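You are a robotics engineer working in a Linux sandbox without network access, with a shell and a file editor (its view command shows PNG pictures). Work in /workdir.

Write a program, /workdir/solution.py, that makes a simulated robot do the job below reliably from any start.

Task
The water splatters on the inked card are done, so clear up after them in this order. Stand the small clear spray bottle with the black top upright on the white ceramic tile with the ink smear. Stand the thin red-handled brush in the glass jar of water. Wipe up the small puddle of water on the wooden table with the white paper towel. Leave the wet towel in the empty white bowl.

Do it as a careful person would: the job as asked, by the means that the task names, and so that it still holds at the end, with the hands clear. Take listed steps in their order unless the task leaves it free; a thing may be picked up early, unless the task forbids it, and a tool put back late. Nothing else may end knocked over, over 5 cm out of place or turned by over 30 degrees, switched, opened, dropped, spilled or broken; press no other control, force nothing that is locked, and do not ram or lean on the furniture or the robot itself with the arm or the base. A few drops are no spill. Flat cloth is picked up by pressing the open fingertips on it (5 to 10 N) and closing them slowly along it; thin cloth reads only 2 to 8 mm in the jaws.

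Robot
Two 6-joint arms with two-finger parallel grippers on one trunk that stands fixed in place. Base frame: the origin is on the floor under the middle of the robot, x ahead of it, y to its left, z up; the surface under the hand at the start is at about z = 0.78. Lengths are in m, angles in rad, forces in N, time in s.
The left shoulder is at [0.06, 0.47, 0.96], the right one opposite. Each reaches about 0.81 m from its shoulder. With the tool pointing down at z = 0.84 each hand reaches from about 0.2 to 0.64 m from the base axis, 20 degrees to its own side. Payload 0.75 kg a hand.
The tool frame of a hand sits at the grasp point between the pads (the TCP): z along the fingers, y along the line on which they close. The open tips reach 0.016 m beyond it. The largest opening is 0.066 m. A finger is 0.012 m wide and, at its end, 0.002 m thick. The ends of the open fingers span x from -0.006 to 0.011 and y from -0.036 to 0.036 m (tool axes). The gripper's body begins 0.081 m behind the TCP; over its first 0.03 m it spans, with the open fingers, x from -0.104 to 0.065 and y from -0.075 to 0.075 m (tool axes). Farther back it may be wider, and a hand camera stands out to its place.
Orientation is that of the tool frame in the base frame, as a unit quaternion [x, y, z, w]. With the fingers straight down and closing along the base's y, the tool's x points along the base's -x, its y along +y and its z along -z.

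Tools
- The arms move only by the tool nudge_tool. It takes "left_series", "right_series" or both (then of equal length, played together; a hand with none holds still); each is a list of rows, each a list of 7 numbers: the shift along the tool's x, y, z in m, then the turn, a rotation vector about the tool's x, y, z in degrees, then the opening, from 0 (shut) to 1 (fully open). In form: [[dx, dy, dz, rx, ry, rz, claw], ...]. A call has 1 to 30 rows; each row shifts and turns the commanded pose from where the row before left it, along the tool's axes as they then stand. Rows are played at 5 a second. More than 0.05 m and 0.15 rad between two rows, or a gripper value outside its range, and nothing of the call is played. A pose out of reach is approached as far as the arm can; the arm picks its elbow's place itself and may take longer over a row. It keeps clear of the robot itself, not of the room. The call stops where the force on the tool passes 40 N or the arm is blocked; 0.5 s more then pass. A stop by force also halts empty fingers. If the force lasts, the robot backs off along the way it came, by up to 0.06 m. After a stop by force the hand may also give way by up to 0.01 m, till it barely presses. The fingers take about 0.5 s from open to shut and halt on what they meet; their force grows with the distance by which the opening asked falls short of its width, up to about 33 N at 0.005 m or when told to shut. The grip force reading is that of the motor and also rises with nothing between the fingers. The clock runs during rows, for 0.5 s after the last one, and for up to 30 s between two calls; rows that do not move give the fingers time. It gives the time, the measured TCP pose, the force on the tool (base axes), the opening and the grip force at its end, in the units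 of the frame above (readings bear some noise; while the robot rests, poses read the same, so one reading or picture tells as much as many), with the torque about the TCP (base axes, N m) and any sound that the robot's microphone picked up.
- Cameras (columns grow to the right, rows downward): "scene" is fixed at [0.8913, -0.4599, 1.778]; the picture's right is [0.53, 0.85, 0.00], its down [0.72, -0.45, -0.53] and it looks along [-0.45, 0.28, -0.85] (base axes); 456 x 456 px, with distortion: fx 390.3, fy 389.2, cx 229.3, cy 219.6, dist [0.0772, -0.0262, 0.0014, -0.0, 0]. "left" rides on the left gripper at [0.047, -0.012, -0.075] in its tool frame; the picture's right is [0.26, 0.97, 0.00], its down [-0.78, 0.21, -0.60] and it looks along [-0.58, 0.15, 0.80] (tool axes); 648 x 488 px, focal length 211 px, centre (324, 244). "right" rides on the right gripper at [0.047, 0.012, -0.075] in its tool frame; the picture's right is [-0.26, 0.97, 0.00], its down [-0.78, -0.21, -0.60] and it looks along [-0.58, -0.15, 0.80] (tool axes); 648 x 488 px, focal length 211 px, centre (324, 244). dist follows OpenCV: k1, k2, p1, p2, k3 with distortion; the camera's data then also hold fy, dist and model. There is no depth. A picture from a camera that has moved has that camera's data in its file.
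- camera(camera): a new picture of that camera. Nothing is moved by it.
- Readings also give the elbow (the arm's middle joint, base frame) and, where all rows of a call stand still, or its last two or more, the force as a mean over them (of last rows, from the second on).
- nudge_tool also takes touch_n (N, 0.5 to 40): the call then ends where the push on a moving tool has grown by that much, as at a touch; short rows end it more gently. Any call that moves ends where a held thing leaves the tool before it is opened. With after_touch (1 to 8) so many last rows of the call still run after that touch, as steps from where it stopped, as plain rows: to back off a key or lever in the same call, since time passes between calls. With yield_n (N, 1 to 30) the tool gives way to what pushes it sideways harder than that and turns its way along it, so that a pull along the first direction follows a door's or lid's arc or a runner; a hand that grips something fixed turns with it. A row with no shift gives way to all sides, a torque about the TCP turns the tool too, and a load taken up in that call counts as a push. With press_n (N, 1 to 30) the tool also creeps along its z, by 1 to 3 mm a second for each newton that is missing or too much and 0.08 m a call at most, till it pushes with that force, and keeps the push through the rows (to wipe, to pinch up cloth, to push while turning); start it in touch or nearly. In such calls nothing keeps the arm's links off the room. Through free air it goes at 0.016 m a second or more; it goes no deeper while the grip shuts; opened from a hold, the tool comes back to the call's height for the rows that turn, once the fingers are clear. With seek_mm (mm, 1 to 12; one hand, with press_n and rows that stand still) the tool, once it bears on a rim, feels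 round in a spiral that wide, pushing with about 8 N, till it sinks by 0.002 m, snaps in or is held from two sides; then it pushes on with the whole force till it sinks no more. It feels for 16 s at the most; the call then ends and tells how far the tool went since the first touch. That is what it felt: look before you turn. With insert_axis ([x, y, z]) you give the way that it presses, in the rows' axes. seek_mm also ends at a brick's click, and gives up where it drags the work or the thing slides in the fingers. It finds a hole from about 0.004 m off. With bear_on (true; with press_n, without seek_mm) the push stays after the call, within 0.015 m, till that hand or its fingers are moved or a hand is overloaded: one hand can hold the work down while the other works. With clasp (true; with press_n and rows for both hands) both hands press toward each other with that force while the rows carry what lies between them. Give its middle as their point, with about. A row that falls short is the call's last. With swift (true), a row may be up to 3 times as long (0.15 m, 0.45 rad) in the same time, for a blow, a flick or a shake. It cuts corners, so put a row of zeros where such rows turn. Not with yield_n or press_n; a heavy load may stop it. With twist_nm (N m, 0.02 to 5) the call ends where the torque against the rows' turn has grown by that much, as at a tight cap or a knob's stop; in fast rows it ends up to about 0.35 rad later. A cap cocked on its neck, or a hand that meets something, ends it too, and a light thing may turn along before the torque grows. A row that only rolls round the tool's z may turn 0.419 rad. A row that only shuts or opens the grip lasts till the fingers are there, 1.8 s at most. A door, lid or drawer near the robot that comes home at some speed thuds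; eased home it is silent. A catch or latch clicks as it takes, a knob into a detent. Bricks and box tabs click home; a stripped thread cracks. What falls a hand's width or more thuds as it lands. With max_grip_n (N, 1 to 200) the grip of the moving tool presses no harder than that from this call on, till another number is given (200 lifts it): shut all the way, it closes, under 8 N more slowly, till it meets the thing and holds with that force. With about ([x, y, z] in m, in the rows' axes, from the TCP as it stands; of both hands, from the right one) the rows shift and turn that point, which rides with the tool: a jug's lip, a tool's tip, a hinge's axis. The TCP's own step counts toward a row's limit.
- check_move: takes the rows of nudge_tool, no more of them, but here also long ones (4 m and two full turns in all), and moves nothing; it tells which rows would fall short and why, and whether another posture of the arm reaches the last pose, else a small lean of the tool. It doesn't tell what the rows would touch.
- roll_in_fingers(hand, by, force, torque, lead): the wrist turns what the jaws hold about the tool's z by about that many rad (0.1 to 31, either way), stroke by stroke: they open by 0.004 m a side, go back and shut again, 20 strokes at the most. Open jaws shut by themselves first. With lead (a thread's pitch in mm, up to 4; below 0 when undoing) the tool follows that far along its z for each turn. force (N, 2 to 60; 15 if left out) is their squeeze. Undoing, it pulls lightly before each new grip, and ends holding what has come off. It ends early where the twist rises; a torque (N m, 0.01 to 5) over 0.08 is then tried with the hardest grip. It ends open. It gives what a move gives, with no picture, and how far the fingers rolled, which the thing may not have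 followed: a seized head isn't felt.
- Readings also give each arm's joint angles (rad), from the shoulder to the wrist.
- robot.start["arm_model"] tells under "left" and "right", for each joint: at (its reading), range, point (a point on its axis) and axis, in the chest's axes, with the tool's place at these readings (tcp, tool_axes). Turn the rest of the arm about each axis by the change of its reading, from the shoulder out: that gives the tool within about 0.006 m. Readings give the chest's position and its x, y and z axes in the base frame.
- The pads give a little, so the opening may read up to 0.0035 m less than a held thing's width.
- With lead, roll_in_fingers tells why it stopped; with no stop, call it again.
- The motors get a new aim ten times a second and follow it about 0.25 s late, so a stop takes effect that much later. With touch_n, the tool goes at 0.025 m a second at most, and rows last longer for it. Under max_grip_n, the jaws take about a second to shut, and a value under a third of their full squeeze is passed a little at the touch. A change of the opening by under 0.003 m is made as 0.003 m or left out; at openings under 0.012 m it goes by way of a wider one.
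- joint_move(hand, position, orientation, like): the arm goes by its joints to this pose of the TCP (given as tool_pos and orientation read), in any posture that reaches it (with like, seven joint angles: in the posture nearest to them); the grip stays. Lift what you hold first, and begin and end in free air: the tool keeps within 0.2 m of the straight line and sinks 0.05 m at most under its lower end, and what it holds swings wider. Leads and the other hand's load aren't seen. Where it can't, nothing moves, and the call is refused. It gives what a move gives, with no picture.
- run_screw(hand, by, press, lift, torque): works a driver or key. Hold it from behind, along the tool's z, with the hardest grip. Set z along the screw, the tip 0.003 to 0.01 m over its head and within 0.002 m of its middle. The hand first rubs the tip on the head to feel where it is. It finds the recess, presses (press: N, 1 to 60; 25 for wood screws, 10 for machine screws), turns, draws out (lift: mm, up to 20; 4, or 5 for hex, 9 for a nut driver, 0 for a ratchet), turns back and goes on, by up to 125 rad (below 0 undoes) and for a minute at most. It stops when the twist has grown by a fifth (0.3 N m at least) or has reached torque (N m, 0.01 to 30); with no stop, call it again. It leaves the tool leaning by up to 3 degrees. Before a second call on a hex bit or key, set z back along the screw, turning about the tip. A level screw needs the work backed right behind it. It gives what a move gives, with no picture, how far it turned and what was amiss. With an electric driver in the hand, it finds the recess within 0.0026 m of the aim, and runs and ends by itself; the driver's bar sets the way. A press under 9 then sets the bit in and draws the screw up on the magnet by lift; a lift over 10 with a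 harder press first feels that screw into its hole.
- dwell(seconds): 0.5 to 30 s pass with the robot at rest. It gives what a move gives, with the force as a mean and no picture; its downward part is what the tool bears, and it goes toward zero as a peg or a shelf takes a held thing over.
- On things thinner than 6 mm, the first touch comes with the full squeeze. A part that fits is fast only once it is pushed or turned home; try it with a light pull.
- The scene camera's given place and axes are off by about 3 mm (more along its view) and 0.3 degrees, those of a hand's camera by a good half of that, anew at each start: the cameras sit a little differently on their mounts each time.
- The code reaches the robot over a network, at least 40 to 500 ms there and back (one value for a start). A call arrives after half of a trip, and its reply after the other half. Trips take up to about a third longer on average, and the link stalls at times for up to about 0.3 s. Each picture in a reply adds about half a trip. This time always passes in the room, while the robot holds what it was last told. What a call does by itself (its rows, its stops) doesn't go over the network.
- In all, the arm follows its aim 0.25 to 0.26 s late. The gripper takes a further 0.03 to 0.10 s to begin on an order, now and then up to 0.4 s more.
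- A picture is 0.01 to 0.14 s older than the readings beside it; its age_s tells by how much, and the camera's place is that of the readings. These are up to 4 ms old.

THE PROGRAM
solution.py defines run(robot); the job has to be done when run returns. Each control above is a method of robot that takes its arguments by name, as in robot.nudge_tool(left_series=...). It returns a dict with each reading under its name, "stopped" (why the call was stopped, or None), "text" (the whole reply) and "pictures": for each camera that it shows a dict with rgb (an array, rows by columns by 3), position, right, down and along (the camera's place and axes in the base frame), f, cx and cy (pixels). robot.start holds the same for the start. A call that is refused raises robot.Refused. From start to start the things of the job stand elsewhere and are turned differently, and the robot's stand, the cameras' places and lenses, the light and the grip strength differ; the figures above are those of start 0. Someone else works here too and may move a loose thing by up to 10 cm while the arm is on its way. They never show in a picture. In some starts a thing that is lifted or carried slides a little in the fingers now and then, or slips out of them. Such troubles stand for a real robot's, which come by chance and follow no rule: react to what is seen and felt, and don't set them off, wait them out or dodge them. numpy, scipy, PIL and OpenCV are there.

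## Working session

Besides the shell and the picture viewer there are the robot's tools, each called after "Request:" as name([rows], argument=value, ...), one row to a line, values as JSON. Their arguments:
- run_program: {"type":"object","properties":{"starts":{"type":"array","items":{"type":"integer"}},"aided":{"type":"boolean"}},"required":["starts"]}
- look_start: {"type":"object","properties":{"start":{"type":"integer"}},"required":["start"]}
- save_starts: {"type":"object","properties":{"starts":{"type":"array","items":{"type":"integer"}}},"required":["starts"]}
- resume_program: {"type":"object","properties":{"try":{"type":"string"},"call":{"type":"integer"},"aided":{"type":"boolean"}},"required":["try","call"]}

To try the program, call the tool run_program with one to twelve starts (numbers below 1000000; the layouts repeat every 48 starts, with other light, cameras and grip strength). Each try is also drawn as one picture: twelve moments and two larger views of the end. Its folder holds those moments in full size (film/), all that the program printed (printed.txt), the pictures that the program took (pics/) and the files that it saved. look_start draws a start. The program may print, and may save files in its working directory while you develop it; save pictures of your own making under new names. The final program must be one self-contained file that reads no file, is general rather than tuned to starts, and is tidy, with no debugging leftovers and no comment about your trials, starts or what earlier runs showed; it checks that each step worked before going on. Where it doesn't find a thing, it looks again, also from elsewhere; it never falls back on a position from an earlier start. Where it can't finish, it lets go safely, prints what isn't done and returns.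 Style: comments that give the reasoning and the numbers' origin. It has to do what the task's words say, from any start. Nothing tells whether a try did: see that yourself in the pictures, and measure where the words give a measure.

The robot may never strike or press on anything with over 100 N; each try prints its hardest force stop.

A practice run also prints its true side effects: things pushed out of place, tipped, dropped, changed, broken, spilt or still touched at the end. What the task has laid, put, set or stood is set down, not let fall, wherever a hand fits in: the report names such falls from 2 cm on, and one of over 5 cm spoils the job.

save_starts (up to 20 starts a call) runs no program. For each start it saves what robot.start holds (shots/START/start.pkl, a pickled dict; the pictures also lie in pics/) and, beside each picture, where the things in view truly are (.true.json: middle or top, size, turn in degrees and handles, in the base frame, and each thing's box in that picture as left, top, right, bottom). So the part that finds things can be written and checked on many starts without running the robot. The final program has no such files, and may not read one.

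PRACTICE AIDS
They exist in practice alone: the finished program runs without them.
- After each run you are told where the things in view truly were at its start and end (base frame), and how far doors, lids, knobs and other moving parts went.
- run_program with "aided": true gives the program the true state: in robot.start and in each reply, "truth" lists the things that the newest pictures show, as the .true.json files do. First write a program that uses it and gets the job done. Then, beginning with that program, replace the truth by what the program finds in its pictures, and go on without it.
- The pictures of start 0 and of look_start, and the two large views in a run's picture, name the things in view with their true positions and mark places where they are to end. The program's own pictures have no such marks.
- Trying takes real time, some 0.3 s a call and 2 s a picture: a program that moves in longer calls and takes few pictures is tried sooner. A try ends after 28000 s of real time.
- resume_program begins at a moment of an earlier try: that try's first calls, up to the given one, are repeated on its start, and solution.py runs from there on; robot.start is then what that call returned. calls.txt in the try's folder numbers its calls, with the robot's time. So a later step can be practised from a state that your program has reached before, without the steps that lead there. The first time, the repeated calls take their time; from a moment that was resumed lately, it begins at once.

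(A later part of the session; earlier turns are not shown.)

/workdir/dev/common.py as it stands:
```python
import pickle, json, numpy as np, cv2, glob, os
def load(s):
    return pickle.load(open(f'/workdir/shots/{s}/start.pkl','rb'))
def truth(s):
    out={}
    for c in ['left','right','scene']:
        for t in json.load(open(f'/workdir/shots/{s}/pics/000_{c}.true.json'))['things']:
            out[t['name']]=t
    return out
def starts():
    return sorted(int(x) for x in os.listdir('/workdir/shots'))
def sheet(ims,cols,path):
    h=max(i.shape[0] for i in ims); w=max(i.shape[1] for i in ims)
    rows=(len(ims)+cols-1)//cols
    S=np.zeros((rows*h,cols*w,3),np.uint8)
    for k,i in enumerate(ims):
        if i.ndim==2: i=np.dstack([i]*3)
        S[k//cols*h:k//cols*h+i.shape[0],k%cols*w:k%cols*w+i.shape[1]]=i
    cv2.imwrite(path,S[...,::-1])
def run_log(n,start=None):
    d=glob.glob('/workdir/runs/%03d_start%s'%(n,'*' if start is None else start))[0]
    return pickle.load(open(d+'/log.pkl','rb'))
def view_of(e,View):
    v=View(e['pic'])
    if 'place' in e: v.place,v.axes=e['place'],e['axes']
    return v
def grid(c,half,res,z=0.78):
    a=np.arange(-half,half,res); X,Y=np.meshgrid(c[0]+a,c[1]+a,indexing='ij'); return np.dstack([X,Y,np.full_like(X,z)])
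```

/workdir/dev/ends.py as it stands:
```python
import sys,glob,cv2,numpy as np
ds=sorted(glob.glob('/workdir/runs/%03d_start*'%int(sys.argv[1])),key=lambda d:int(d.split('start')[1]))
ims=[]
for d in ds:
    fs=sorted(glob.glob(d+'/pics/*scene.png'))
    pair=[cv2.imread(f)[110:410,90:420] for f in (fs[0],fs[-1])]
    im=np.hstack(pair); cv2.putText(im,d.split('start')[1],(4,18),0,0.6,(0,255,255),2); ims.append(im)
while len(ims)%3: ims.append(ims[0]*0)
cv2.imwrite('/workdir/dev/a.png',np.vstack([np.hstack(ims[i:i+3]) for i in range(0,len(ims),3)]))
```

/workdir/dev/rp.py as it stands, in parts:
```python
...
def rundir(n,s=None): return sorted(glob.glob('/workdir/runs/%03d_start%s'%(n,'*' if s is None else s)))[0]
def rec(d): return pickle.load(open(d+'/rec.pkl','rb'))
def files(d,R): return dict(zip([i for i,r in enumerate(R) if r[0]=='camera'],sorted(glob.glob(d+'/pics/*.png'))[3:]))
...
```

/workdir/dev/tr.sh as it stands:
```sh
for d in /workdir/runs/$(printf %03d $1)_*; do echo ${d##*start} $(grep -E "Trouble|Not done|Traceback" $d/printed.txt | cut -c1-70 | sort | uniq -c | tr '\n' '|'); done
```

Request:
run_program(starts=[244,154,256,262,268,274,280,286,292,298,304,210])

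```text
start 244: the program ran to its end; ended at 390 s after 194 calls; force stops 0; side effects: none; picture: runs/027_start244/film.png
truly, at the start (base frame, m): mister bottle middle [0.42, 0.0, 0.831], turned -90.0 degrees; palette tile middle [0.671, -0.101, 0.783], turned 149.0 degrees; round brush middle [0.221, -0.312, 0.784], turned -92.0 degrees; water jar middle [0.476, -0.149, 0.823], turned 116.0 degrees; paper towel middle [0.62, 0.096, 0.784], its own corners [[0.525, 0.174, 0.785], [0.512, 0.037, 0.784], [0.716, 0.017, 0.785], [0.729, 0.154, 0.787]], 100% lying open; water dish middle [0.355, 0.509, 0.803], turned 66.0 degrees; spray button middle [0.42, 0.0, 0.904], slid to -0.0 (shut 0.0, open 0.006); spray top middle [0.42, 0.0, 0.843], turned -90.0 degrees
truly, at the end (base frame, m): mister bottle middle [0.662, -0.096, 0.838], turned -86.0 degrees; palette tile middle [0.671, -0.101, 0.783], turned 149.0 degrees; round brush middle [0.494, -0.144, 0.859], turned -169.0 degrees; water jar middle [0.476, -0.149, 0.823], turned 116.0 degrees; paper towel middle [0.348, 0.506, 0.799], its own corners [[0.324, 0.446, 0.816], [0.402, 0.492, 0.804], [0.385, 0.561, 0.794], [0.32, 0.481, 0.785]], 21% lying open; water dish middle [0.355, 0.509, 0.803], turned 66.0 degrees
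truly, parts that move: spray button slides from 0 (shut) to 6 (open) mm: -0 at the start, -0 to -0 on the way, -0 at the end; heat tool switch slides from 0 (shut) to 12 (open) mm: 0 at the start, 0 to 0 on the way, 0 at the end; embossing press lever turns from -18 (shut) to 0 (open) degrees: -18 at the start, -18 to -18 on the way, -18 at the end

start 154: the program ran to its end; ended at 453 s after 240 calls; force stops 0; side effects: none; picture: runs/027_start154/film.png
truly, at the start (base frame, m): mister bottle middle [0.42, 0.0, 0.831], turned -90.0 degrees; palette tile middle [0.655, -0.088, 0.783], turned 97.0 degrees; round brush middle [0.215, -0.172, 0.784], turned -91.0 degrees; water jar middle [0.387, -0.106, 0.823], turned -97.0 degrees; paper towel middle [0.62, 0.096, 0.784], its own corners [[0.525, 0.174, 0.785], [0.512, 0.037, 0.784], [0.716, 0.018, 0.785], [0.729, 0.155, 0.787]], 100% lying open; water dish middle [0.361, 0.373, 0.803], turned 28.0 degrees; spray button middle [0.42, 0.0, 0.904], slid to -0.0 (shut 0.0, open 0.006); spray top middle [0.42, 0.0, 0.843], turned -90.0 degrees
truly, at the end (base frame, m): mister bottle middle [0.643, -0.085, 0.838], turned -46.0 degrees; palette tile middle [0.655, -0.088, 0.783], turned 97.0 degrees; round brush middle [0.405, -0.109, 0.859], turned 178.0 degrees; water jar middle [0.387, -0.106, 0.823], turned -97.0 degrees; paper towel middle [0.354, 0.363, 0.797], its own corners [[0.316, 0.328, 0.797], [0.366, 0.33, 0.809], [0.414, 0.42, 0.821], [0.34, 0.369, 0.817]], 24% lying open; water dish middle [0.361, 0.373, 0.803], turned 28.0 degrees
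truly, parts that move: spray button slides from 0 (shut) to 6 (open) mm: -0 at the start, -0 to -0 on the way, -0 at the end; heat tool switch slides from 0 (shut) to 12 (open) mm: 0 at the start, 0 to 0 on the way, 0 at the end; embossing press lever turns from -18 (shut) to 0 (open) degrees: -18 at the start, -18 to -18 on the way, -18 at the end

start 256: the program ran to its end; ended at 372 s after 172 calls; force stops 0; side effects: none; picture: runs/027_start256/film.png
truly, at the start (base frame, m): mister bottle middle [0.42, -0.05, 0.831], turned -90.0 degrees; palette tile middle [0.631, -0.147, 0.783], turned 153.0 degrees; round brush middle [0.27, -0.269, 0.784], turned -42.0 degrees; water jar middle [0.457, -0.226, 0.823], turned 8.0 degrees; paper towel middle [0.62, 0.046, 0.784], its own corners [[0.525, 0.124, 0.785], [0.512, -0.013, 0.784], [0.716, -0.032, 0.785], [0.729, 0.105, 0.787]], 100% lying open; water dish middle [0.324, 0.332, 0.803], turned 173.0 degrees; spray button middle [0.42, -0.05, 0.904], slid to -0.0 (shut 0.0, open 0.006); spray top middle [0.42, -0.05, 0.843], turned -90.0 degrees; heat tool switch middle [0.65, -0.28, 0.834], slid to 0.0 (shut 0.0, open 0.012); card offcut middle [0.566, 0.387, 0.783], its own corners [[0.578, 0.431, 0.783], [0.522, 0.375, 0.783], [0.554, 0.343, 0.783], [0.61, 0.4, 0.783]], 100% lying open; heat tool middle [0.687, -0.28, 0.805], turned -90.0 degrees
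truly, at the end (base frame, m): mister bottle middle [0.625, -0.139, 0.838], turned -97.0 degrees; palette tile middle [0.631, -0.147, 0.783], turned 153.0 degrees; round brush middle [0.475, -0.233, 0.859], turned 161.0 degrees; water jar middle [0.457, -0.226, 0.823], turned 8.0 degrees; paper towel middle [0.319, 0.317, 0.801], its own corners [[0.301, 0.255, 0.837], [0.326, 0.283, 0.835], [0.359, 0.355, 0.785], [0.271, 0.356, 0.81]], 23% lying open; water dish middle [0.324, 0.332, 0.803], turned 173.0 degrees
truly, parts that move: spray button slides from 0 (shut) to 6 (open) mm: -0 at the start, -0 to -0 on the way, -0 at the end; heat tool switch slides from 0 (shut) to 12 (open) mm: 0 at the start, 0 to 0 on the way, 0 at the end; embossing press lever turns from -18 (shut) to 0 (open) degrees: -18 at the start, -18 to -18 on the way, -18 at the end

start 262: the program ran to its end; ended at 346 s after 169 calls; force stops 0; side effects: none; picture: runs/027_start262/film.png
truly, at the start (base frame, m): mister bottle middle [0.42, -0.05, 0.831], turned -90.0 degrees; palette tile middle [0.711, -0.159, 0.783], turned 99.0 degrees; round brush middle [0.347, -0.432, 0.784], turned 122.0 degrees; water jar middle [0.411, -0.194, 0.823], turned -166.0 degrees; paper towel middle [0.62, 0.046, 0.784], its own corners [[0.525, 0.124, 0.785], [0.512, -0.013, 0.784], [0.716, -0.032, 0.785], [0.729, 0.105, 0.787]], 100% lying open; water dish middle [0.313, 0.341, 0.803], turned -140.0 degrees; spray button middle [0.42, -0.05, 0.904], slid to -0.0 (shut 0.0, open 0.006); spray top middle [0.42, -0.05, 0.843], turned -90.0 degrees; heat tool switch middle [0.65, -0.28, 0.834], slid to 0.0 (shut 0.0, open 0.012); heat tool middle [0.687, -0.28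, 0.805], turned -90.0 degrees; card offcut middle [0.566, 0.387, 0.783], its own corners [[0.578, 0.431, 0.783], [0.522, 0.375, 0.783], [0.554, 0.343, 0.783], [0.61, 0.4, 0.783]], 100% lying open
truly, at the end (base frame, m): mister bottle middle [0.709, -0.151, 0.838], turned -89.0 degrees; palette tile middle [0.711, -0.159, 0.783], turned 99.0 degrees; round brush middle [0.414, -0.176, 0.859], turned -104.0 degrees; water jar middle [0.411, -0.194, 0.823], turned -166.0 degrees; paper towel middle [0.313, 0.338, 0.796], its own corners [[0.265, 0.286, 0.827], [0.365, 0.316, 0.809], [0.371, 0.387, 0.826], [0.29, 0.346, 0.812]], 24% lying open; water dish middle [0.313, 0.341, 0.803], turned -140.0 degrees
truly, parts that move: spray button slides from 0 (shut) to 6 (open) mm: -0 at the start, -0 to -0 on the way, -0 at the end; heat tool switch slides from 0 (shut) to 12 (open) mm: 0 at the start, 0 to 0 on the way, 0 at the end; embossing press lever turns from -18 (shut) to 0 (open) degrees: -18 at the start, -18 to -18 on the way, -18 at the end

start 268: the program ran to its end; ended at 386 s after 174 calls; force stops 0; side effects: none; picture: runs/027_start268/film.png
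truly, at the start (base frame, m): mister bottle middle [0.42, 0.0, 0.831], turned -90.0 degrees; palette tile middle [0.735, -0.102, 0.783], turned -13.0 degrees; round brush middle [0.37, -0.372, 0.784], turned 52.0 degrees; water jar middle [0.406, -0.235, 0.823], turned -149.0 degrees; paper towel middle [0.62, 0.096, 0.784], its own corners [[0.525, 0.174, 0.785], [0.512, 0.037, 0.784], [0.716, 0.018, 0.785], [0.729, 0.155, 0.787]], 100% lying open; water dish middle [0.355, 0.434, 0.803], turned 165.0 degrees; spray button middle [0.42, 0.0, 0.904], slid to -0.0 (shut 0.0, open 0.006); spray top middle [0.42, 0.0, 0.843], turned -90.0 degrees; heat tool switch middle [0.65, -0.23, 0.834], slid to 0.0 (shut 0.0, open 0.012); heat tool middle [0.687, -0.23, 0.805], turned -90.0 degrees
truly, at the end (base frame, m): mister bottle middle [0.724, -0.107, 0.838], turned -78.0 degrees; palette tile middle [0.735, -0.102, 0.783], turned -13.0 degrees; round brush middle [0.424, -0.24, 0.859], turned 163.0 degrees; water jar middle [0.406, -0.235, 0.823], turned -148.0 degrees; paper towel middle [0.352, 0.423, 0.798], its own corners [[0.317, 0.374, 0.82], [0.411, 0.406, 0.792], [0.41, 0.46, 0.785], [0.304, 0.455, 0.789]], 30% lying open; water dish middle [0.355, 0.434, 0.803], turned 165.0 degrees
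truly, parts that move: spray button slides from 0 (shut) to 6 (open) mm: -0 at the start, -0 to -0 on the way, -0 at the end; heat tool switch slides from 0 (shut) to 12 (open) mm: 0 at the start, 0 to 0 on the way, 0 at the end; embossing press lever turns from -18 (shut) to 0 (open) degrees: -18 at the start, -18 to -18 on the way, -18 at the end

start 274: the program ran to its end; ended at 338 s after 167 calls; force stops 0; side effects: none; picture: runs/027_start274/film.png
truly, at the start (base frame, m): mister bottle middle [0.42, -0.2, 0.831], turned -90.0 degrees; palette tile middle [0.65, -0.289, 0.783], turned -132.0 degrees; round brush middle [0.31, -0.406, 0.784], turned -128.0 degrees; water jar middle [0.426, -0.343, 0.823], turned 59.0 degrees; paper towel middle [0.62, -0.104, 0.784], its own corners [[0.525, -0.026, 0.785], [0.512, -0.163, 0.784], [0.716, -0.183, 0.785], [0.729, -0.046, 0.787]], 100% lying open; water dish middle [0.336, 0.265, 0.803], turned -45.0 degrees; spray button middle [0.42, -0.2, 0.904], slid to -0.0 (shut 0.0, open 0.006); spray top middle [0.42, -0.2, 0.843], turned -90.0 degrees; heat tool switch middle [0.65, -0.43, 0.834], slid to 0.0 (shut 0.0, open 0.012); heat tool middle [0.687, -0.43, 0.805], turned -90.0 degrees; card offcut middle [0.566, 0.237, 0.783], its own corners [[0.578, 0.281, 0.783], [0.522, 0.225, 0.783], [0.554, 0.193, 0.783], [0.61, 0.25, 0.783]], 100% lying open
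truly, at the end (base frame, m): mister bottle middle [0.643, -0.28, 0.838], turned -97.0 degrees; palette tile middle [0.65, -0.289, 0.783], turned -132.0 degrees; round brush middle [0.428, -0.324, 0.859], turned -107.0 degrees; water jar middle [0.426, -0.343, 0.823], turned 59.0 degrees; paper towel middle [0.329, 0.269, 0.796], its own corners [[0.276, 0.287, 0.785], [0.287, 0.222, 0.803], [0.397, 0.236, 0.807], [0.364, 0.325, 0.804]], 35% lying open; water dish middle [0.336, 0.265, 0.803], turned -45.0 degrees
truly, parts that move: spray button slides from 0 (shut) to 6 (open) mm: -0 at the start, -0 to -0 on the way, -0 at the end; heat tool switch slides from 0 (shut) to 12 (open) mm: 0 at the start, 0 to 0 on the way, 0 at the end; embossing press lever turns from -18 (shut) to 0 (open) degrees: -18 at the start, -18 to -18 on the way, -18 at the end

start 280: the program ran to its end; ended at 391 s after 195 calls; force stops 0; side effects: none; picture: runs/027_start280/film.png
truly, at the start (base frame, m): mister bottle middle [0.42, 0.05, 0.831], turned -90.0 degrees; palette tile middle [0.618, -0.03, 0.783], turned -113.0 degrees; round brush middle [0.233, -0.133, 0.784], turned -73.0 degrees; water jar middle [0.437, -0.186, 0.823], turned -83.0 degrees; paper towel middle [0.62, 0.146, 0.784], its own corners [[0.525, 0.224, 0.785], [0.512, 0.087, 0.784], [0.716, 0.067, 0.785], [0.729, 0.204, 0.787]], 100% lying open; water dish middle [0.336, 0.57, 0.803], turned 125.0 degrees; spray button middle [0.42, 0.05, 0.904], slid to -0.0 (shut 0.0, open 0.006); spray top middle [0.42, 0.05, 0.843], turned -90.0 degrees; heat tool switch middle [0.65, -0.18, 0.834], slid to 0.0 (shut 0.0, open 0.012)
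truly, at the end (base frame, m): mister bottle middle [0.612, -0.034, 0.838], turned -119.0 degrees; palette tile middle [0.618, -0.03, 0.783], turned -113.0 degrees; round brush middle [0.456, -0.186, 0.859], turned 177.0 degrees; water jar middle [0.437, -0.186, 0.823], turned -83.0 degrees; paper towel middle [0.338, 0.556, 0.799], its own corners [[0.303, 0.509, 0.815], [0.401, 0.566, 0.785], [0.371, 0.606, 0.79], [0.279, 0.541, 0.796]], 27% lying open; water dish middle [0.336, 0.57, 0.803], turned 125.0 degrees
truly, parts that move: spray button slides from 0 (shut) to 6 (open) mm: -0 at the start, -0 to -0 on the way, -0 at the end; heat tool switch slides from 0 (shut) to 12 (open) mm: 0 at the start, 0 to 0 on the way, 0 at the end; embossing press lever turns from -18 (shut) to 0 (open) degrees: -18 at the start, -18 to -18 on the way, -18 at the end

start 286: the program ran to its end; ended at 410 s after 189 calls; force stops 0; side effects: none; picture: runs/027_start286/film.png
truly, at the start (base frame, m): mister bottle middle [0.42, 0.05, 0.831], turned -90.0 degrees; palette tile middle [0.613, -0.03, 0.783], turned 11.0 degrees; round brush middle [0.322, -0.161, 0.784], turned 123.0 degrees; water jar middle [0.447, -0.13, 0.823], turned -156.0 degrees; paper towel middle [0.62, 0.146, 0.784], its own corners [[0.525, 0.224, 0.785], [0.512, 0.087, 0.784], [0.716, 0.067, 0.785], [0.729, 0.204, 0.787]], 100% lying open; water dish middle [0.391, 0.451, 0.803], turned 168.0 degrees; spray button middle [0.42, 0.05, 0.904], slid to -0.0 (shut 0.0, open 0.006); spray top middle [0.42, 0.05, 0.843], turned -90.0 degrees; heat tool switch middle [0.65, -0.18, 0.834], slid to 0.0 (shut 0.0, open 0.012)
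truly, at the end (base frame, m): mister bottle middle [0.604, -0.024, 0.838], turned -86.0 degrees; palette tile middle [0.613, -0.03, 0.783], turned 11.0 degrees; round brush middle [0.443, -0.112, 0.859], turned -75.0 degrees; water jar middle [0.447, -0.13, 0.823], turned -156.0 degrees; paper towel middle [0.385, 0.45, 0.798], its own corners [[0.44, 0.487, 0.79], [0.336, 0.47, 0.787], [0.337, 0.403, 0.829], [0.441, 0.41, 0.785]], 33% lying open; water dish middle [0.391, 0.451, 0.803], turned 168.0 degrees
truly, parts that move: spray button slides from 0 (shut) to 6 (open) mm: -0 at the start, -0 to -0 on the way, -0 at the end; heat tool switch slides from 0 (shut) to 12 (open) mm: 0 at the start, 0 to 0 on the way, 0 at the end; embossing press lever turns from -18 (shut) to 0 (open) degrees: -18 at the start, -18 to -18 on the way, -18 at the end

start 292: the program ran to its end; ended at 357 s after 183 calls; force stops 0; side effects: none; picture: runs/027_start292/film.png
truly, at the start (base frame, m): mister bottle middle [0.42, 0.0, 0.831], turned -90.0 degrees; palette tile middle [0.671, -0.101, 0.783], turned 149.0 degrees; round brush middle [0.221, -0.312, 0.784], turned -92.0 degrees; water jar middle [0.476, -0.149, 0.823], turned 116.0 degrees; paper towel middle [0.62, 0.096, 0.784], its own corners [[0.525, 0.174, 0.785], [0.512, 0.037, 0.784], [0.716, 0.018, 0.785], [0.729, 0.155, 0.787]], 100% lying open; water dish middle [0.355, 0.509, 0.803], turned 66.0 degrees; spray button middle [0.42, 0.0, 0.904], slid to -0.0 (shut 0.0, open 0.006); spray top middle [0.42, 0.0, 0.843], turned -90.0 degrees; heat tool switch middle [0.65, -0.23, 0.834], slid to 0.0 (shut 0.0, open 0.012); card offcut middle [0.566, 0.437, 0.783], its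 own corners [[0.578, 0.481, 0.783], [0.522, 0.425, 0.783], [0.554, 0.393, 0.783], [0.61, 0.45, 0.783]], 100% lying open; heat tool middle [0.687, -0.23, 0.805], turned -90.0 degrees
truly, at the end (base frame, m): mister bottle middle [0.664, -0.096, 0.838], turned -87.0 degrees; palette tile middle [0.671, -0.101, 0.783], turned 149.0 degrees; round brush middle [0.493, -0.14, 0.86], turned -168.0 degrees; water jar middle [0.476, -0.149, 0.823], turned 116.0 degrees; paper towel middle [0.345, 0.504, 0.796], its own corners [[0.391, 0.558, 0.785], [0.332, 0.51, 0.785], [0.325, 0.456, 0.787], [0.361, 0.441, 0.81]], 27% lying open; water dish middle [0.355, 0.509, 0.803], turned 66.0 degrees
truly, parts that move: spray button slides from 0 (shut) to 6 (open) mm: -0 at the start, -0 to -0 on the way, -0 at the end; heat tool switch slides from 0 (shut) to 12 (open) mm: 0 at the start, 0 to 0 on the way, 0 at the end; embossing press lever turns from -18 (shut) to 0 (open) degrees: -18 at the start, -18 to -18 on the way, -18 at the end

start 298: the program ran to its end; ended at 405 s after 191 calls; force stops 0; side effects: none; picture: runs/027_start298/film.png
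truly, at the start (base frame, m): mister bottle middle [0.42, 0.0, 0.831], turned -90.0 degrees; palette tile middle [0.655, -0.088, 0.783], turned 97.0 degrees; round brush middle [0.215, -0.172, 0.784], turned -91.0 degrees; water jar middle [0.387, -0.106, 0.823], turned -97.0 degrees; paper towel middle [0.62, 0.096, 0.784], its own corners [[0.525, 0.174, 0.785], [0.512, 0.037, 0.784], [0.716, 0.017, 0.785], [0.729, 0.154, 0.787]], 100% lying open; water dish middle [0.361, 0.373, 0.803], turned 28.0 degrees; spray button middle [0.42, 0.0, 0.904], slid to -0.0 (shut 0.0, open 0.006); spray top middle [0.42, 0.0, 0.843], turned -90.0 degrees; heat tool switch middle [0.65, -0.23, 0.834], slid to 0.0 (shut 0.0, open 0.012); card offcut middle [0.566, 0.437, 0.783], its own corners [[0.579, 0.481, 0.783], [0.522, 0.425, 0.783], [0.554, 0.393, 0.783], [0.61, 0.45, 0.783]], 100% lying open; heat tool middle [0.687, -0.23, 0.805], turned -90.0 degrees
truly, at the end (base frame, m): mister bottle middle [0.65, -0.085, 0.838], turned -49.0 degrees; palette tile middle [0.655, -0.088, 0.783], turned 97.0 degrees; round brush middle [0.405, -0.111, 0.859], turned 176.0 degrees; water jar middle [0.387, -0.106, 0.823], turned -97.0 degrees; paper towel middle [0.362, 0.354, 0.799], its own corners [[0.331, 0.294, 0.835], [0.388, 0.334, 0.79], [0.424, 0.361, 0.803], [0.342, 0.398, 0.785]], 24% lying open; water dish middle [0.361, 0.373, 0.803], turned 28.0 degrees
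truly, parts that move: spray button slides from 0 (shut) to 6 (open) mm: -0 at the start, -0 to -0 on the way, -0 at the end; heat tool switch slides from 0 (shut) to 12 (open) mm: 0 at the start, 0 to 0 on the way, 0 at the end; embossing press lever turns from -18 (shut) to 0 (open) degrees: -18 at the start, -18 to -18 on the way, -18 at the end

start 304: the program ran to its end; ended at 386 s after 167 calls; force stops 0; side effects: none; picture: runs/027_start304/film.png
truly, at the start (base frame, m): mister bottle middle [0.42, -0.05, 0.831], turned -90.0 degrees; palette tile middle [0.631, -0.147, 0.783], turned 153.0 degrees; round brush middle [0.27, -0.269, 0.784], turned -42.0 degrees; water jar middle [0.457, -0.226, 0.823], turned 8.0 degrees; paper towel middle [0.62, 0.046, 0.784], its own corners [[0.525, 0.124, 0.785], [0.512, -0.013, 0.784], [0.716, -0.033, 0.785], [0.729, 0.104, 0.787]], 100% lying open; water dish middle [0.324, 0.332, 0.803], turned 173.0 degrees; spray button middle [0.42, -0.05, 0.904], slid to -0.0 (shut 0.0, open 0.006); spray top middle [0.42, -0.05, 0.843], turned -90.0 degrees
truly, at the end (base frame, m): mister bottle middle [0.622, -0.14, 0.838], turned -99.0 degrees; palette tile middle [0.631, -0.147, 0.783], turned 153.0 degrees; round brush middle [0.474, -0.233, 0.859], turned 160.0 degrees; water jar middle [0.457, -0.226, 0.823], turned 8.0 degrees; paper towel middle [0.322, 0.317, 0.798], its own corners [[0.3, 0.29, 0.789], [0.327, 0.275, 0.789], [0.386, 0.34, 0.793], [0.328, 0.352, 0.786]], 23% lying open; water dish middle [0.324, 0.332, 0.803], turned 173.0 degrees
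truly, parts that move: spray button slides from 0 (shut) to 6 (open) mm: -0 at the start, -0 to -0 on the way, -0 at the end; heat tool switch slides from 0 (shut) to 12 (open) mm: 0 at the start, 0 to 0 on the way, 0 at the end; embossing press lever turns from -18 (shut) to 0 (open) degrees: -18 at the start, -18 to -18 on the way, -18 at the end

start 210: the program ran to its end; ended at 366 s after 173 calls; force stops 0; side effects: none; picture: runs/027_start210/film.png
truly, at the start (base frame, m): mister bottle middle [0.42, 0.0, 0.831], turned -90.0 degrees; palette tile middle [0.6, -0.116, 0.783], turned 29.0 degrees; round brush middle [0.325, -0.171, 0.784], turned -71.0 degrees; water jar middle [0.458, -0.099, 0.823], turned 105.0 degrees; paper towel middle [0.62, 0.096, 0.784], its own corners [[0.525, 0.174, 0.785], [0.512, 0.037, 0.784], [0.716, 0.018, 0.785], [0.729, 0.155, 0.787]], 100% lying open; water dish middle [0.337, 0.49, 0.803], turned -153.0 degrees; spray button middle [0.42, 0.0, 0.904], slid to -0.0 (shut 0.0, open 0.006); spray top middle [0.42, 0.0, 0.843], turned -90.0 degrees; heat tool switch middle [0.65, -0.23, 0.834], slid to 0.0 (shut 0.0, open 0.012); heat tool middle [0.687, -0.23, 0.805], turned -90.0 degrees
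truly, at the end (base frame, m): mister bottle middle [0.6, -0.111, 0.838], turned -37.0 degrees; palette tile middle [0.6, -0.116, 0.783], turned 29.0 degrees; round brush middle [0.462, -0.08, 0.859], turned -114.0 degrees; water jar middle [0.458, -0.099, 0.823], turned 105.0 degrees; paper towel middle [0.34, 0.474, 0.798], its own corners [[0.321, 0.428, 0.785], [0.393, 0.463, 0.824], [0.393, 0.528, 0.809], [0.31, 0.486, 0.787]], 24% lying open; water dish middle [0.337, 0.49, 0.803], turned -153.0 degrees
truly, parts that move: spray button slides from 0 (shut) to 6 (open) mm: -0 at the start, -0 to -0 on the way, -0 at the end; heat tool switch slides from 0 (shut) to 12 (open) mm: 0 at the start, 0 to 0 on the way, 0 at the end; embossing press lever turns from -18 (shut) to 0 (open) degrees: -18 at the start, -18 to -18 on the way, -18 at the end
```

```bash
cd /workdir/dev; sh tr.sh 27; for d in ../runs/027_*; do echo "== ${d##*start}"; sed -n "/max_grip_n': 25/,/note jar/p" $d/printed.txt | grep -E "refind bottle|Trouble|move|grip_n" | sed 's/q\[[^]]*\]//; s/c \[[^]]*\] foot \[[^]]*\]//; s/F\[[^]]*\]//' | grep -v " l move" | awk '/refind/{printf " {%s %s%s%s%s%s a%s}",$4,$6,$7,$8,$9=="ang"?"":$9,"",$(NF-2)} /move/{printf " M%s",$NF} /Trouble/{printf " TROUBLE"} END{print ""}' | cut -c1-330; done; python ends.py 27
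```

```text
154 1 Trouble: a pose is out of reach| 2 Trouble: no safe way to stand it there|
210
244
256
262
268
274
280
286 1 Trouble: the brush is no longer where it was|
292 1 Trouble: the brush is no longer where it was|
298
304
== 154
 Mo0.0279 {0.85 [-19.4.-7.] a8.0} Mo0.0279 Mo0.0279 {0.91 [-24.-5.12.] a12.0} Mo0.0279 {0.81 [47.18.22.] a29.2} Mo0.0279 TROUBLE Mo0.0279 {0.82 [7.3.13.] a5.6} TROUBLE Mo0.0279 {0.83 [7.3.13.] a5.5} TROUBLE Mo0.0279 Mo0.0279 Mo0.0279 Mo0.0279 Mo0.0279 Mo0.0610 Mo0.0610 Mo0.0660 Mo0.0660 Mo0.0660 {0.97 [5.-5.-4.] a0.0} Mo0.0660 M
== 210
 Mo0.0290 {1.04 [-6.1.19.] a6.9} Mo0.0290 Mo0.0290 {1.04 [-4.-3.17.] a7.4} Mo0.0290 {0.99 [-4.-4.17.] a7.2} Mo0.0290 {0.99 [-2.-1.17.] a0.4} Mo0.0290 Mo0.0623 Mo0.0623 Mo0.0661 Mo0.0661
== 244
 Mo0.0294 {1.07 [1.2.13.] a2.2} Mo0.0294 {1.01 [0.2.14.] a2.6} Mo0.0294 {0.96 [1.2.12.] a1.6} Mo0.0294 {0.98 [1.2.12.] a0.9} Mo0.0294 Mo0.0624 Mo0.0624 Mo0.0660 Mo0.0660
== 256
 Mo0.0300 {0.94 [8.4.17.] a5.0} Mo0.0300 {0.99 [7.3.16.] a4.4} Mo0.0300 {0.90 [7.3.16.] a4.3} Mo0.0300 {0.91 [7.3.17.] a4.8} Mo0.0300 Mo0.0632 Mo0.0632 Mo0.0660 Mo0.0660 Mo0.0250 Mo0.0250 Mo0.0250 Mo0.0250 Mo0.0068 Mo0.0068 Mo0.0068
== 262
 Mo0.0294 {1.07 [-1.0.15.] a4.7} Mo0.0294 {1.02 [-1.0.16.] a4.6} Mo0.0294 {0.93 [-1.0.14.] a4.8} Mo0.0294 {0.95 [-2.0.13.] a4.7} Mo0.0294 Mo0.0624 Mo0.0624 Mo0.0659 Mo0.0659
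== 268
 Mo0.0293 {1.00 [-2.-1.11.] a3.5} Mo0.0293 {1.04 [-1.-1.14.] a2.7} Mo0.0293 {0.97 [-2.-1.15.] a2.0} Mo0.0293 {1.00 [-2.-1.11.] a3.4} Mo0.0293 Mo0.0625 Mo0.0625 Mo0.0660 Mo0.0660 Mo0.0253 Mo0.0253 Mo0.0253 Mo0.0253 Mo0.0066 Mo0.0066 Mo0.0066
== 274
 Mo0.0288 {0.96 [-6.-1.19.] a4.0} Mo0.0288 {1.01 [-7.-0.17.] a3.4} Mo0.0288 {0.98 [-7.0.13.] a2.5} Mo0.0288 {0.98 [-7.0.18.] a4.2} Mo0.0288 Mo0.0614 Mo0.0614 Mo0.0656 Mo0.0656
== 280
 Mo0.0286 {0.91 [-2.-6.12.] a0.2} Mo0.0286 {0.93 [-2.-3.14.] a0.5} Mo0.0286 {0.85 [-2.-3.17.] a3.8} Mo0.0286 {0.86 [-5.-4.17.] a2.9} Mo0.0286 Mo0.0616 Mo0.0616 Mo0.0655 Mo0.0655
== 286
 Mo0.0300 {0.93 [-2.1.24.] a1.1} Mo0.0295 {0.90 [3.2.16.] a1.4} Mo0.0295 {0.85 [-2.1.16.] a3.3} Mo0.0295 {0.86 [-2.1.17.] a3.5} Mo0.0295 Mo0.0626 Mo0.0626 Mo0.0655 Mo0.0655
== 292
 Mo0.0295 {1.05 [5.2.-6.] a6.5} Mo0.0295 Mo0.0295 {1.02 [3.1.7.] a1.3} Mo0.0295 {1.02 [4.1.8.] a0.9} Mo0.0295 {1.01 [3.1.8.] a1.0} Mo0.0295 Mo0.0626 Mo0.0626 Mo0.0655 Mo0.0655
== 298
 Mo0.0292 {0.92 [-5.2.14.] a7.5} Mo0.0292 {0.96 [-6.-1.13.] a7.8} Mo0.0292 {1.00 [-4.-2.10.] a2.9} Mo0.0292 {0.99 [-4.-2.10.] a2.7} Mo0.0292 Mo0.0619 Mo0.0619 Mo0.0659 Mo0.0659
== 304
 Mo0.0288 {0.90 [2.3.14.] a1.2} Mo0.0288 {0.94 [2.2.17.] a4.7} Mo0.0288 {0.89 [-7.-2.17.] a6.2} Mo0.0288 {0.91 [-6.-1.16.] a4.9} Mo0.0288 Mo0.0620 Mo0.0620 Mo0.0660 Mo0.0660 Mo0.0253 Mo0.0253 Mo0.0253 Mo0.0253 Mo0.0070 Mo0.0070 Mo0.0070 Mo0.0070
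```

View /workdir/dev/a.png

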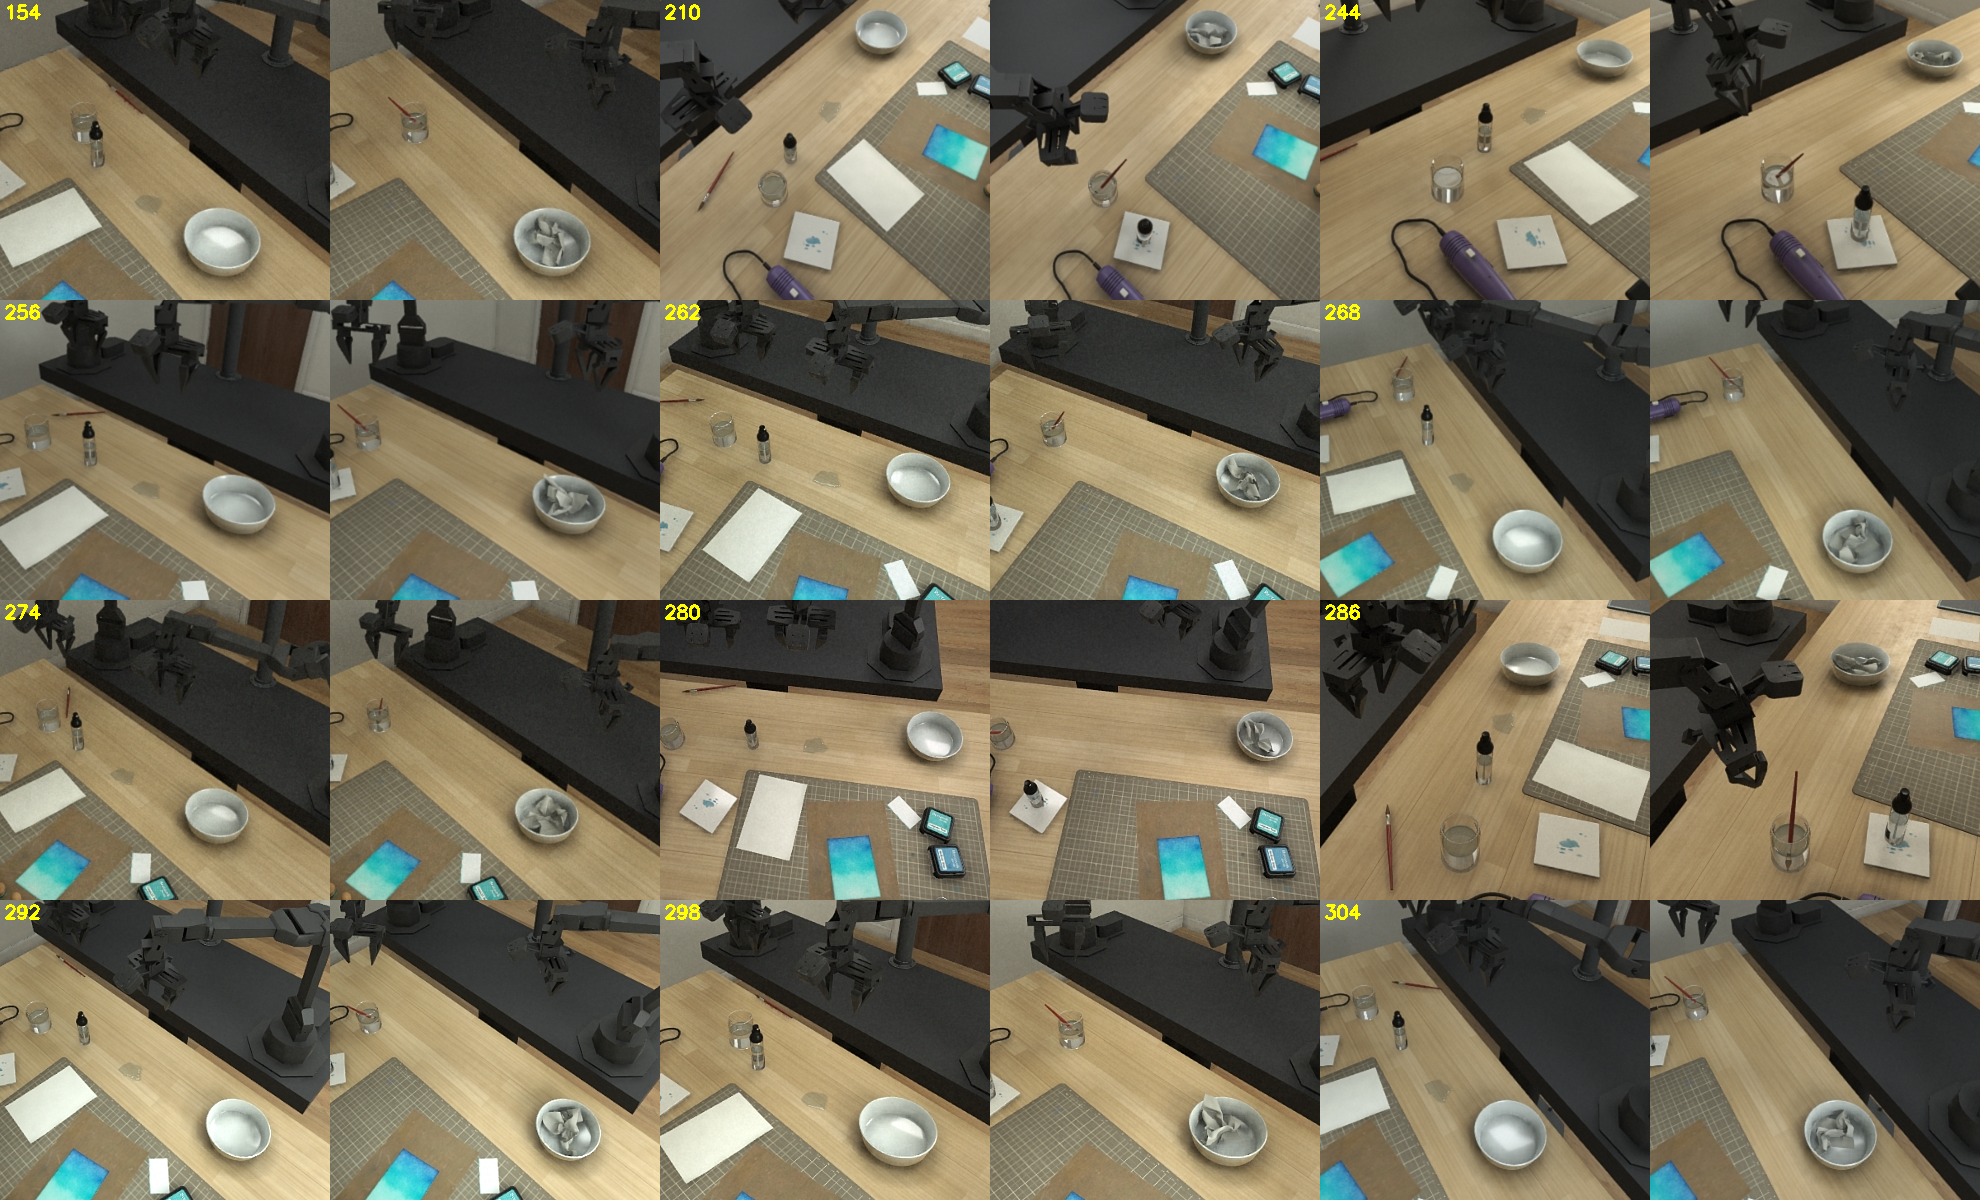

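```bash
cd /workdir/dev; cat > v2.py <<'EOF'
from rp import *
rows=[]
for n,s in [(27,154),(27,292),(27,244)]:
    d=rundir(n,s); R=rec(d); F=files(d,R)
    j=[i for i,r in enumerate(R) if r[1].get('max_grip_n')==25][0]
    own=[i for i in F if R[i][1]['camera']=='right']
    pick=[max(i for i in own if i<j)]+[i for i in own if i>j][:3]
    ims=[]
    for i in pick:
        im=cv2.imread(F[i])[:440,130:520].copy(); cv2.putText(im,'%d #%d'%(s,i),(5,20),0,0.7,(0,255,255),2); ims.append(im)
    i=min(i for i in F if i>j and R[i][1]['camera']=='left')
    ims.append(cv2.resize(cv2.imread(F[i])[60:220,230:372],(390,440),interpolation=cv2.INTER_CUBIC))
    rows.append(np.hstack(ims))
cv2.imwrite('a.png',np.vstack(rows))
EOF
python v2.py; sed -n "22,52p" ../runs/027_start154/printed.txt | cut -c1-170;  sed -n "22,42p" ../runs/027_start292/printed.txt | cut -c1-170
```

```text
   #21 note tile True 0.872 [ 0.653 -0.088  0.78 ]  
   #21 note bottle True 0.852 [ 0.423 -0.001  0.78 ] [0. 0. 1.] 
#22 77s r move [ 0.338 -0.013  1.02 ] err [-1  0 -2] 0.6 lean 53 q[ 1.3  0.6  1.  -0.9  1.6  1.6] F[1 2 4] o0.0660
#23 78s r move [0.347 0.026 0.919] err [2 2 1] 0.4 lean 53 q[ 1.3  0.9  0.9 -0.9  1.5  1.7] F[ -8 -23   0] o0.0660
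   #24 refind bottle 0.93 c [0.416 0.003 0.833] foot [0.416 0.003 0.782] d [-7.  4. -1.] ang 0.0 tilt 0 
#25 81s r move [0.386 0.014 0.881] err [ 1 -2 -2] 0.5 lean 52 q[ 1.2  0.9  0.9 -0.9  1.4  1.8] F[1 5 5] o0.0660
   #26 refind bottle 0.90 c [0.419 0.002 0.832] foot [0.419 0.002 0.78 ] d [ 3. -1. -1.] ang 0.0 tilt 0 
#27 83s r move [0.418 0.002 0.855] err [-1 -1 -1] 0.3 lean 52 q[ 1.2  1.   1.  -0.9  1.3  1.8] F[-2 -3  4] o0.0660
   #28 refind bottle 0.89 c [ 0.428 -0.004  0.831] foot [ 0.428 -0.004  0.779] d [10. -6. -1.] ang 0.0 tilt 0 
#29 84s r move [ 0.428 -0.004  0.854] err [2 0 0] 0.6 lean 52 q[ 1.2  1.   1.  -0.9  1.3  1.8] F[ 9 22 -7] o0.0660
#30 86s r jaws (0.0, 4) {'max_grip_n': 25} [ 0.43  -0.004  0.853] q[ 1.2  1.   1.  -0.9  1.3  1.8] F[ 8 21 -1] o0.0276
#31 88s r move [ 0.426 -0.013  0.893] err [-1 -1  2] 0.9 lean 52 q[ 1.2  0.9  1.  -0.9  1.3  1.7] F[11 22 -6] o0.0279
   #32 refind bottle 0.85 c [ 0.413 -0.012  0.849] foot [ 0.406 -0.01   0.798] d [-19.   4.  -7.] ang 8.0 tilt 8 
#33 89s r move [ 0.425 -0.014  0.909] err [ 0 -1  0] 0.2 lean 52 q[ 1.2  0.8  1.  -0.9  1.4  1.7] F[ 0 -2 -8] o0.0279
#34 92s r move [ 0.59  -0.068  0.909] err [-1  3  3] 0.6 lean 52 q[ 0.8  0.7  1.2 -0.9  0.6  1.2] F[-14 -14   2] o0.0279
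   #35 refind bottle 0.91 c [ 0.576 -0.067  0.868] foot [ 0.566 -0.069  0.817] d [-24.  -5.  12.] ang 12.0 tilt 12 
#36 94s r move [ 0.652 -0.088  0.909] err [1 2 1] 0.1 lean 53 q[ 0.6  0.8  1.  -0.5  0.4  0.6] F[-17 -12   2] o0.0279
#37 97s l move [0.56  0.145 1.02 ] err [-2 -2  0] 0.5 lean 50 q[ 0.4  0.4  1.3  0.8  0.9 -1.2] F[-16   7  -2] o0.0660
   #40 note tile True 0.787 [ 0.653 -0.085  0.78 ]  
   #40 refind bottle 0.81 c [ 0.677 -0.077  0.871] foot [ 0.7   -0.068  0.826] d [47. 18. 22.] ang 29.2 tilt 29 
#40 97s r move [ 0.652 -0.085  0.897] err [ 1 -1 13] 24.2 lean 53 q[ 0.6  0.8  1.  -0.5  0.4  0.6] F[-11  -7   2] o0.0279
Trouble: a pose is out of reach
#41 100s l jaws (1.0, 2) {} [0.56  0.142 1.021] q[ 0.4  0.4  1.3  0.8  0.9 -1.2] F[-16   6  -1] o0.0660
#42 101s r jaws (0.0, 2) {} [ 0.654 -0.086  0.911] q[ 0.6  0.8  1.  -0.5  0.4  0.6] F[-9 -5  2] o0.0279
#43 101s r move [ 0.654 -0.086  0.911] err [ 0  0 -1] 0.1 lean 53 q[ 0.6  0.8  1.  -0.5  0.4  0.6] F[-16 -13   2] o0.0279
   #44 refind bottle 0.82 c [ 0.678 -0.076  0.871] foot [ 0.702 -0.067  0.826] d [ 7.  3. 13.] ang 5.6 tilt 30 
Trouble: no safe way to stand it there
#45 103s l jaws (1.0, 2) {} [0.561 0.142 1.021] q[ 0.4  0.4  1.3  0.8  0.9 -1.2] F[-12   5  -1] o0.0660
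#46 104s r jaws (0.0, 2) {} [ 0.654 -0.086  0.909] q[ 0.6  0.8  1.  -0.5  0.4  0.6] F[-4 -3  2] o0.0279
#47 105s r move [ 0.654 -0.086  0.91 ] err [-1  0 -2] 0.3 lean 52 q[ 0.6  0.8  1.  -0.5  0.4  0.6] F[-13 -10  -1] o0.0279
   #48 refind bottle 0.83 c [ 0.678 -0.076  0.87 ] foot [ 0.702 -0.067  0.825] d [ 7.  3. 13.] ang 5.5 tilt 30 
   #21 note tile True 0.896 [ 0.67  -0.105  0.78 ]  
   #21 note bottle True 0.886 [ 0.425 -0.004  0.78 ] [0. 0. 1.] 
#22 74s r move [ 0.348 -0.025  1.02 ] err [-2  0  0] 0.5 lean 53 q[ 1.2  0.3  1.6 -0.9  0.9  1.4] F[ 7 17  1] o0.0660
#23 76s r move [ 0.348 -0.025  0.919] err [ 0  1 -1] 0.2 lean 52 q[ 1.2  0.4  1.7 -1.2  0.8  1.8] F[0 4 5] o0.0660
   #24 refind bottle 1.00 c [ 0.432 -0.008  0.831] foot [ 0.432 -0.008  0.779] d [ 7. -4. -4.] ang 0.0 tilt 0 
#25 79s r move [ 0.401 -0.016  0.878] err [ 2 -1  0] 0.2 lean 52 q[ 1.1  0.6  1.6 -1.2  0.7  1.8] F[ -7 -13   3] o0.0660
   #26 refind bottle 0.94 c [ 0.435 -0.006  0.83 ] foot [ 0.435 -0.006  0.779] d [ 3.  1. -0.] ang 0.0 tilt 0 
#27 81s r move [ 0.435 -0.007  0.854] err [0 0 0] 0.3 lean 52 q[ 1.1  0.7  1.5 -1.2  0.7  1.8] F[ -9 -13   5] o0.0660
   #28 refind bottle 0.93 c [ 0.432 -0.006  0.832] foot [ 0.432 -0.006  0.781] d [-3.  0.  2.] ang 0.0 tilt 0 
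#29 82s r move [ 0.432 -0.006  0.856] err [ 0 -1  1] 0.4 lean 53 q[ 1.1  0.7  1.5 -1.3  0.7  1.8] F[ 9 16 -7] o0.0660
#30 84s r jaws (0.0, 4) {'max_grip_n': 25} [ 0.432 -0.007  0.858] q[ 1.1  0.7  1.5 -1.3  0.7  1.8] F[ 7 15  0] o0.0293
#31 86s r move [ 0.432 -0.007  0.898] err [-1  0 -3] 0.4 lean 53 q[ 1.1  0.6  1.5 -1.2  0.7  1.6] F[ 0 -3 -9] o0.0295
   #32 refind bottle 1.05 c [ 0.43  -0.007  0.852] foot [ 0.436 -0.005  0.801] d [ 5.  2. -6.] ang 6.5 tilt 7 
#33 87s r move [ 0.431 -0.007  0.905] err [0 1 1] 0.3 lean 53 q[ 1.1  0.6  1.5 -1.1  0.7  1.6] F[-1 -2 -9] o0.0295
#34 90s r move [ 0.61  -0.08   0.905] err [ 0  0 -2] 0.5 lean 52 q[ 0.7  0.8  1.2 -0.7  0.5  1. ] F[-14 -13   3] o0.0295
   #35 refind bottle 1.02 c [ 0.611 -0.079  0.86 ] foot [ 0.612 -0.078  0.809] d [3. 1. 7.] ang 1.3 tilt 1 
#36 91s r move [ 0.67  -0.105  0.906] err [ 0 -3 -2] 0.4 lean 52 q[ 0.6  0.9  0.9 -0.5  0.5  0.6] F[-22 -15  -1] o0.0295
#37 95s l move [0.578 0.127 1.02 ] err [-2  0 -4] 1.2 lean 50 q[ 0.4  0.5  1.2  0.8  0.9 -1.1] F[-20   9  -3] o0.0660
   #40 refind bottle 1.02 c [ 0.673 -0.107  0.861] foot [ 0.674 -0.107  0.809] d [4. 1. 8.] ang 0.9 tilt 1 
#41 97s r move [ 0.67  -0.105  0.894] err [3 0 3] 1.0 lean 53 q[ 0.6  0.9  0.9 -0.5  0.5  0.6] F[6 4 5] o0.0295
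   #44 refind bottle 1.01 c [ 0.676 -0.104  0.854] foot [ 0.678 -0.103  0.803] d [3. 1. 8.] ang 1.0 tilt 2 
```

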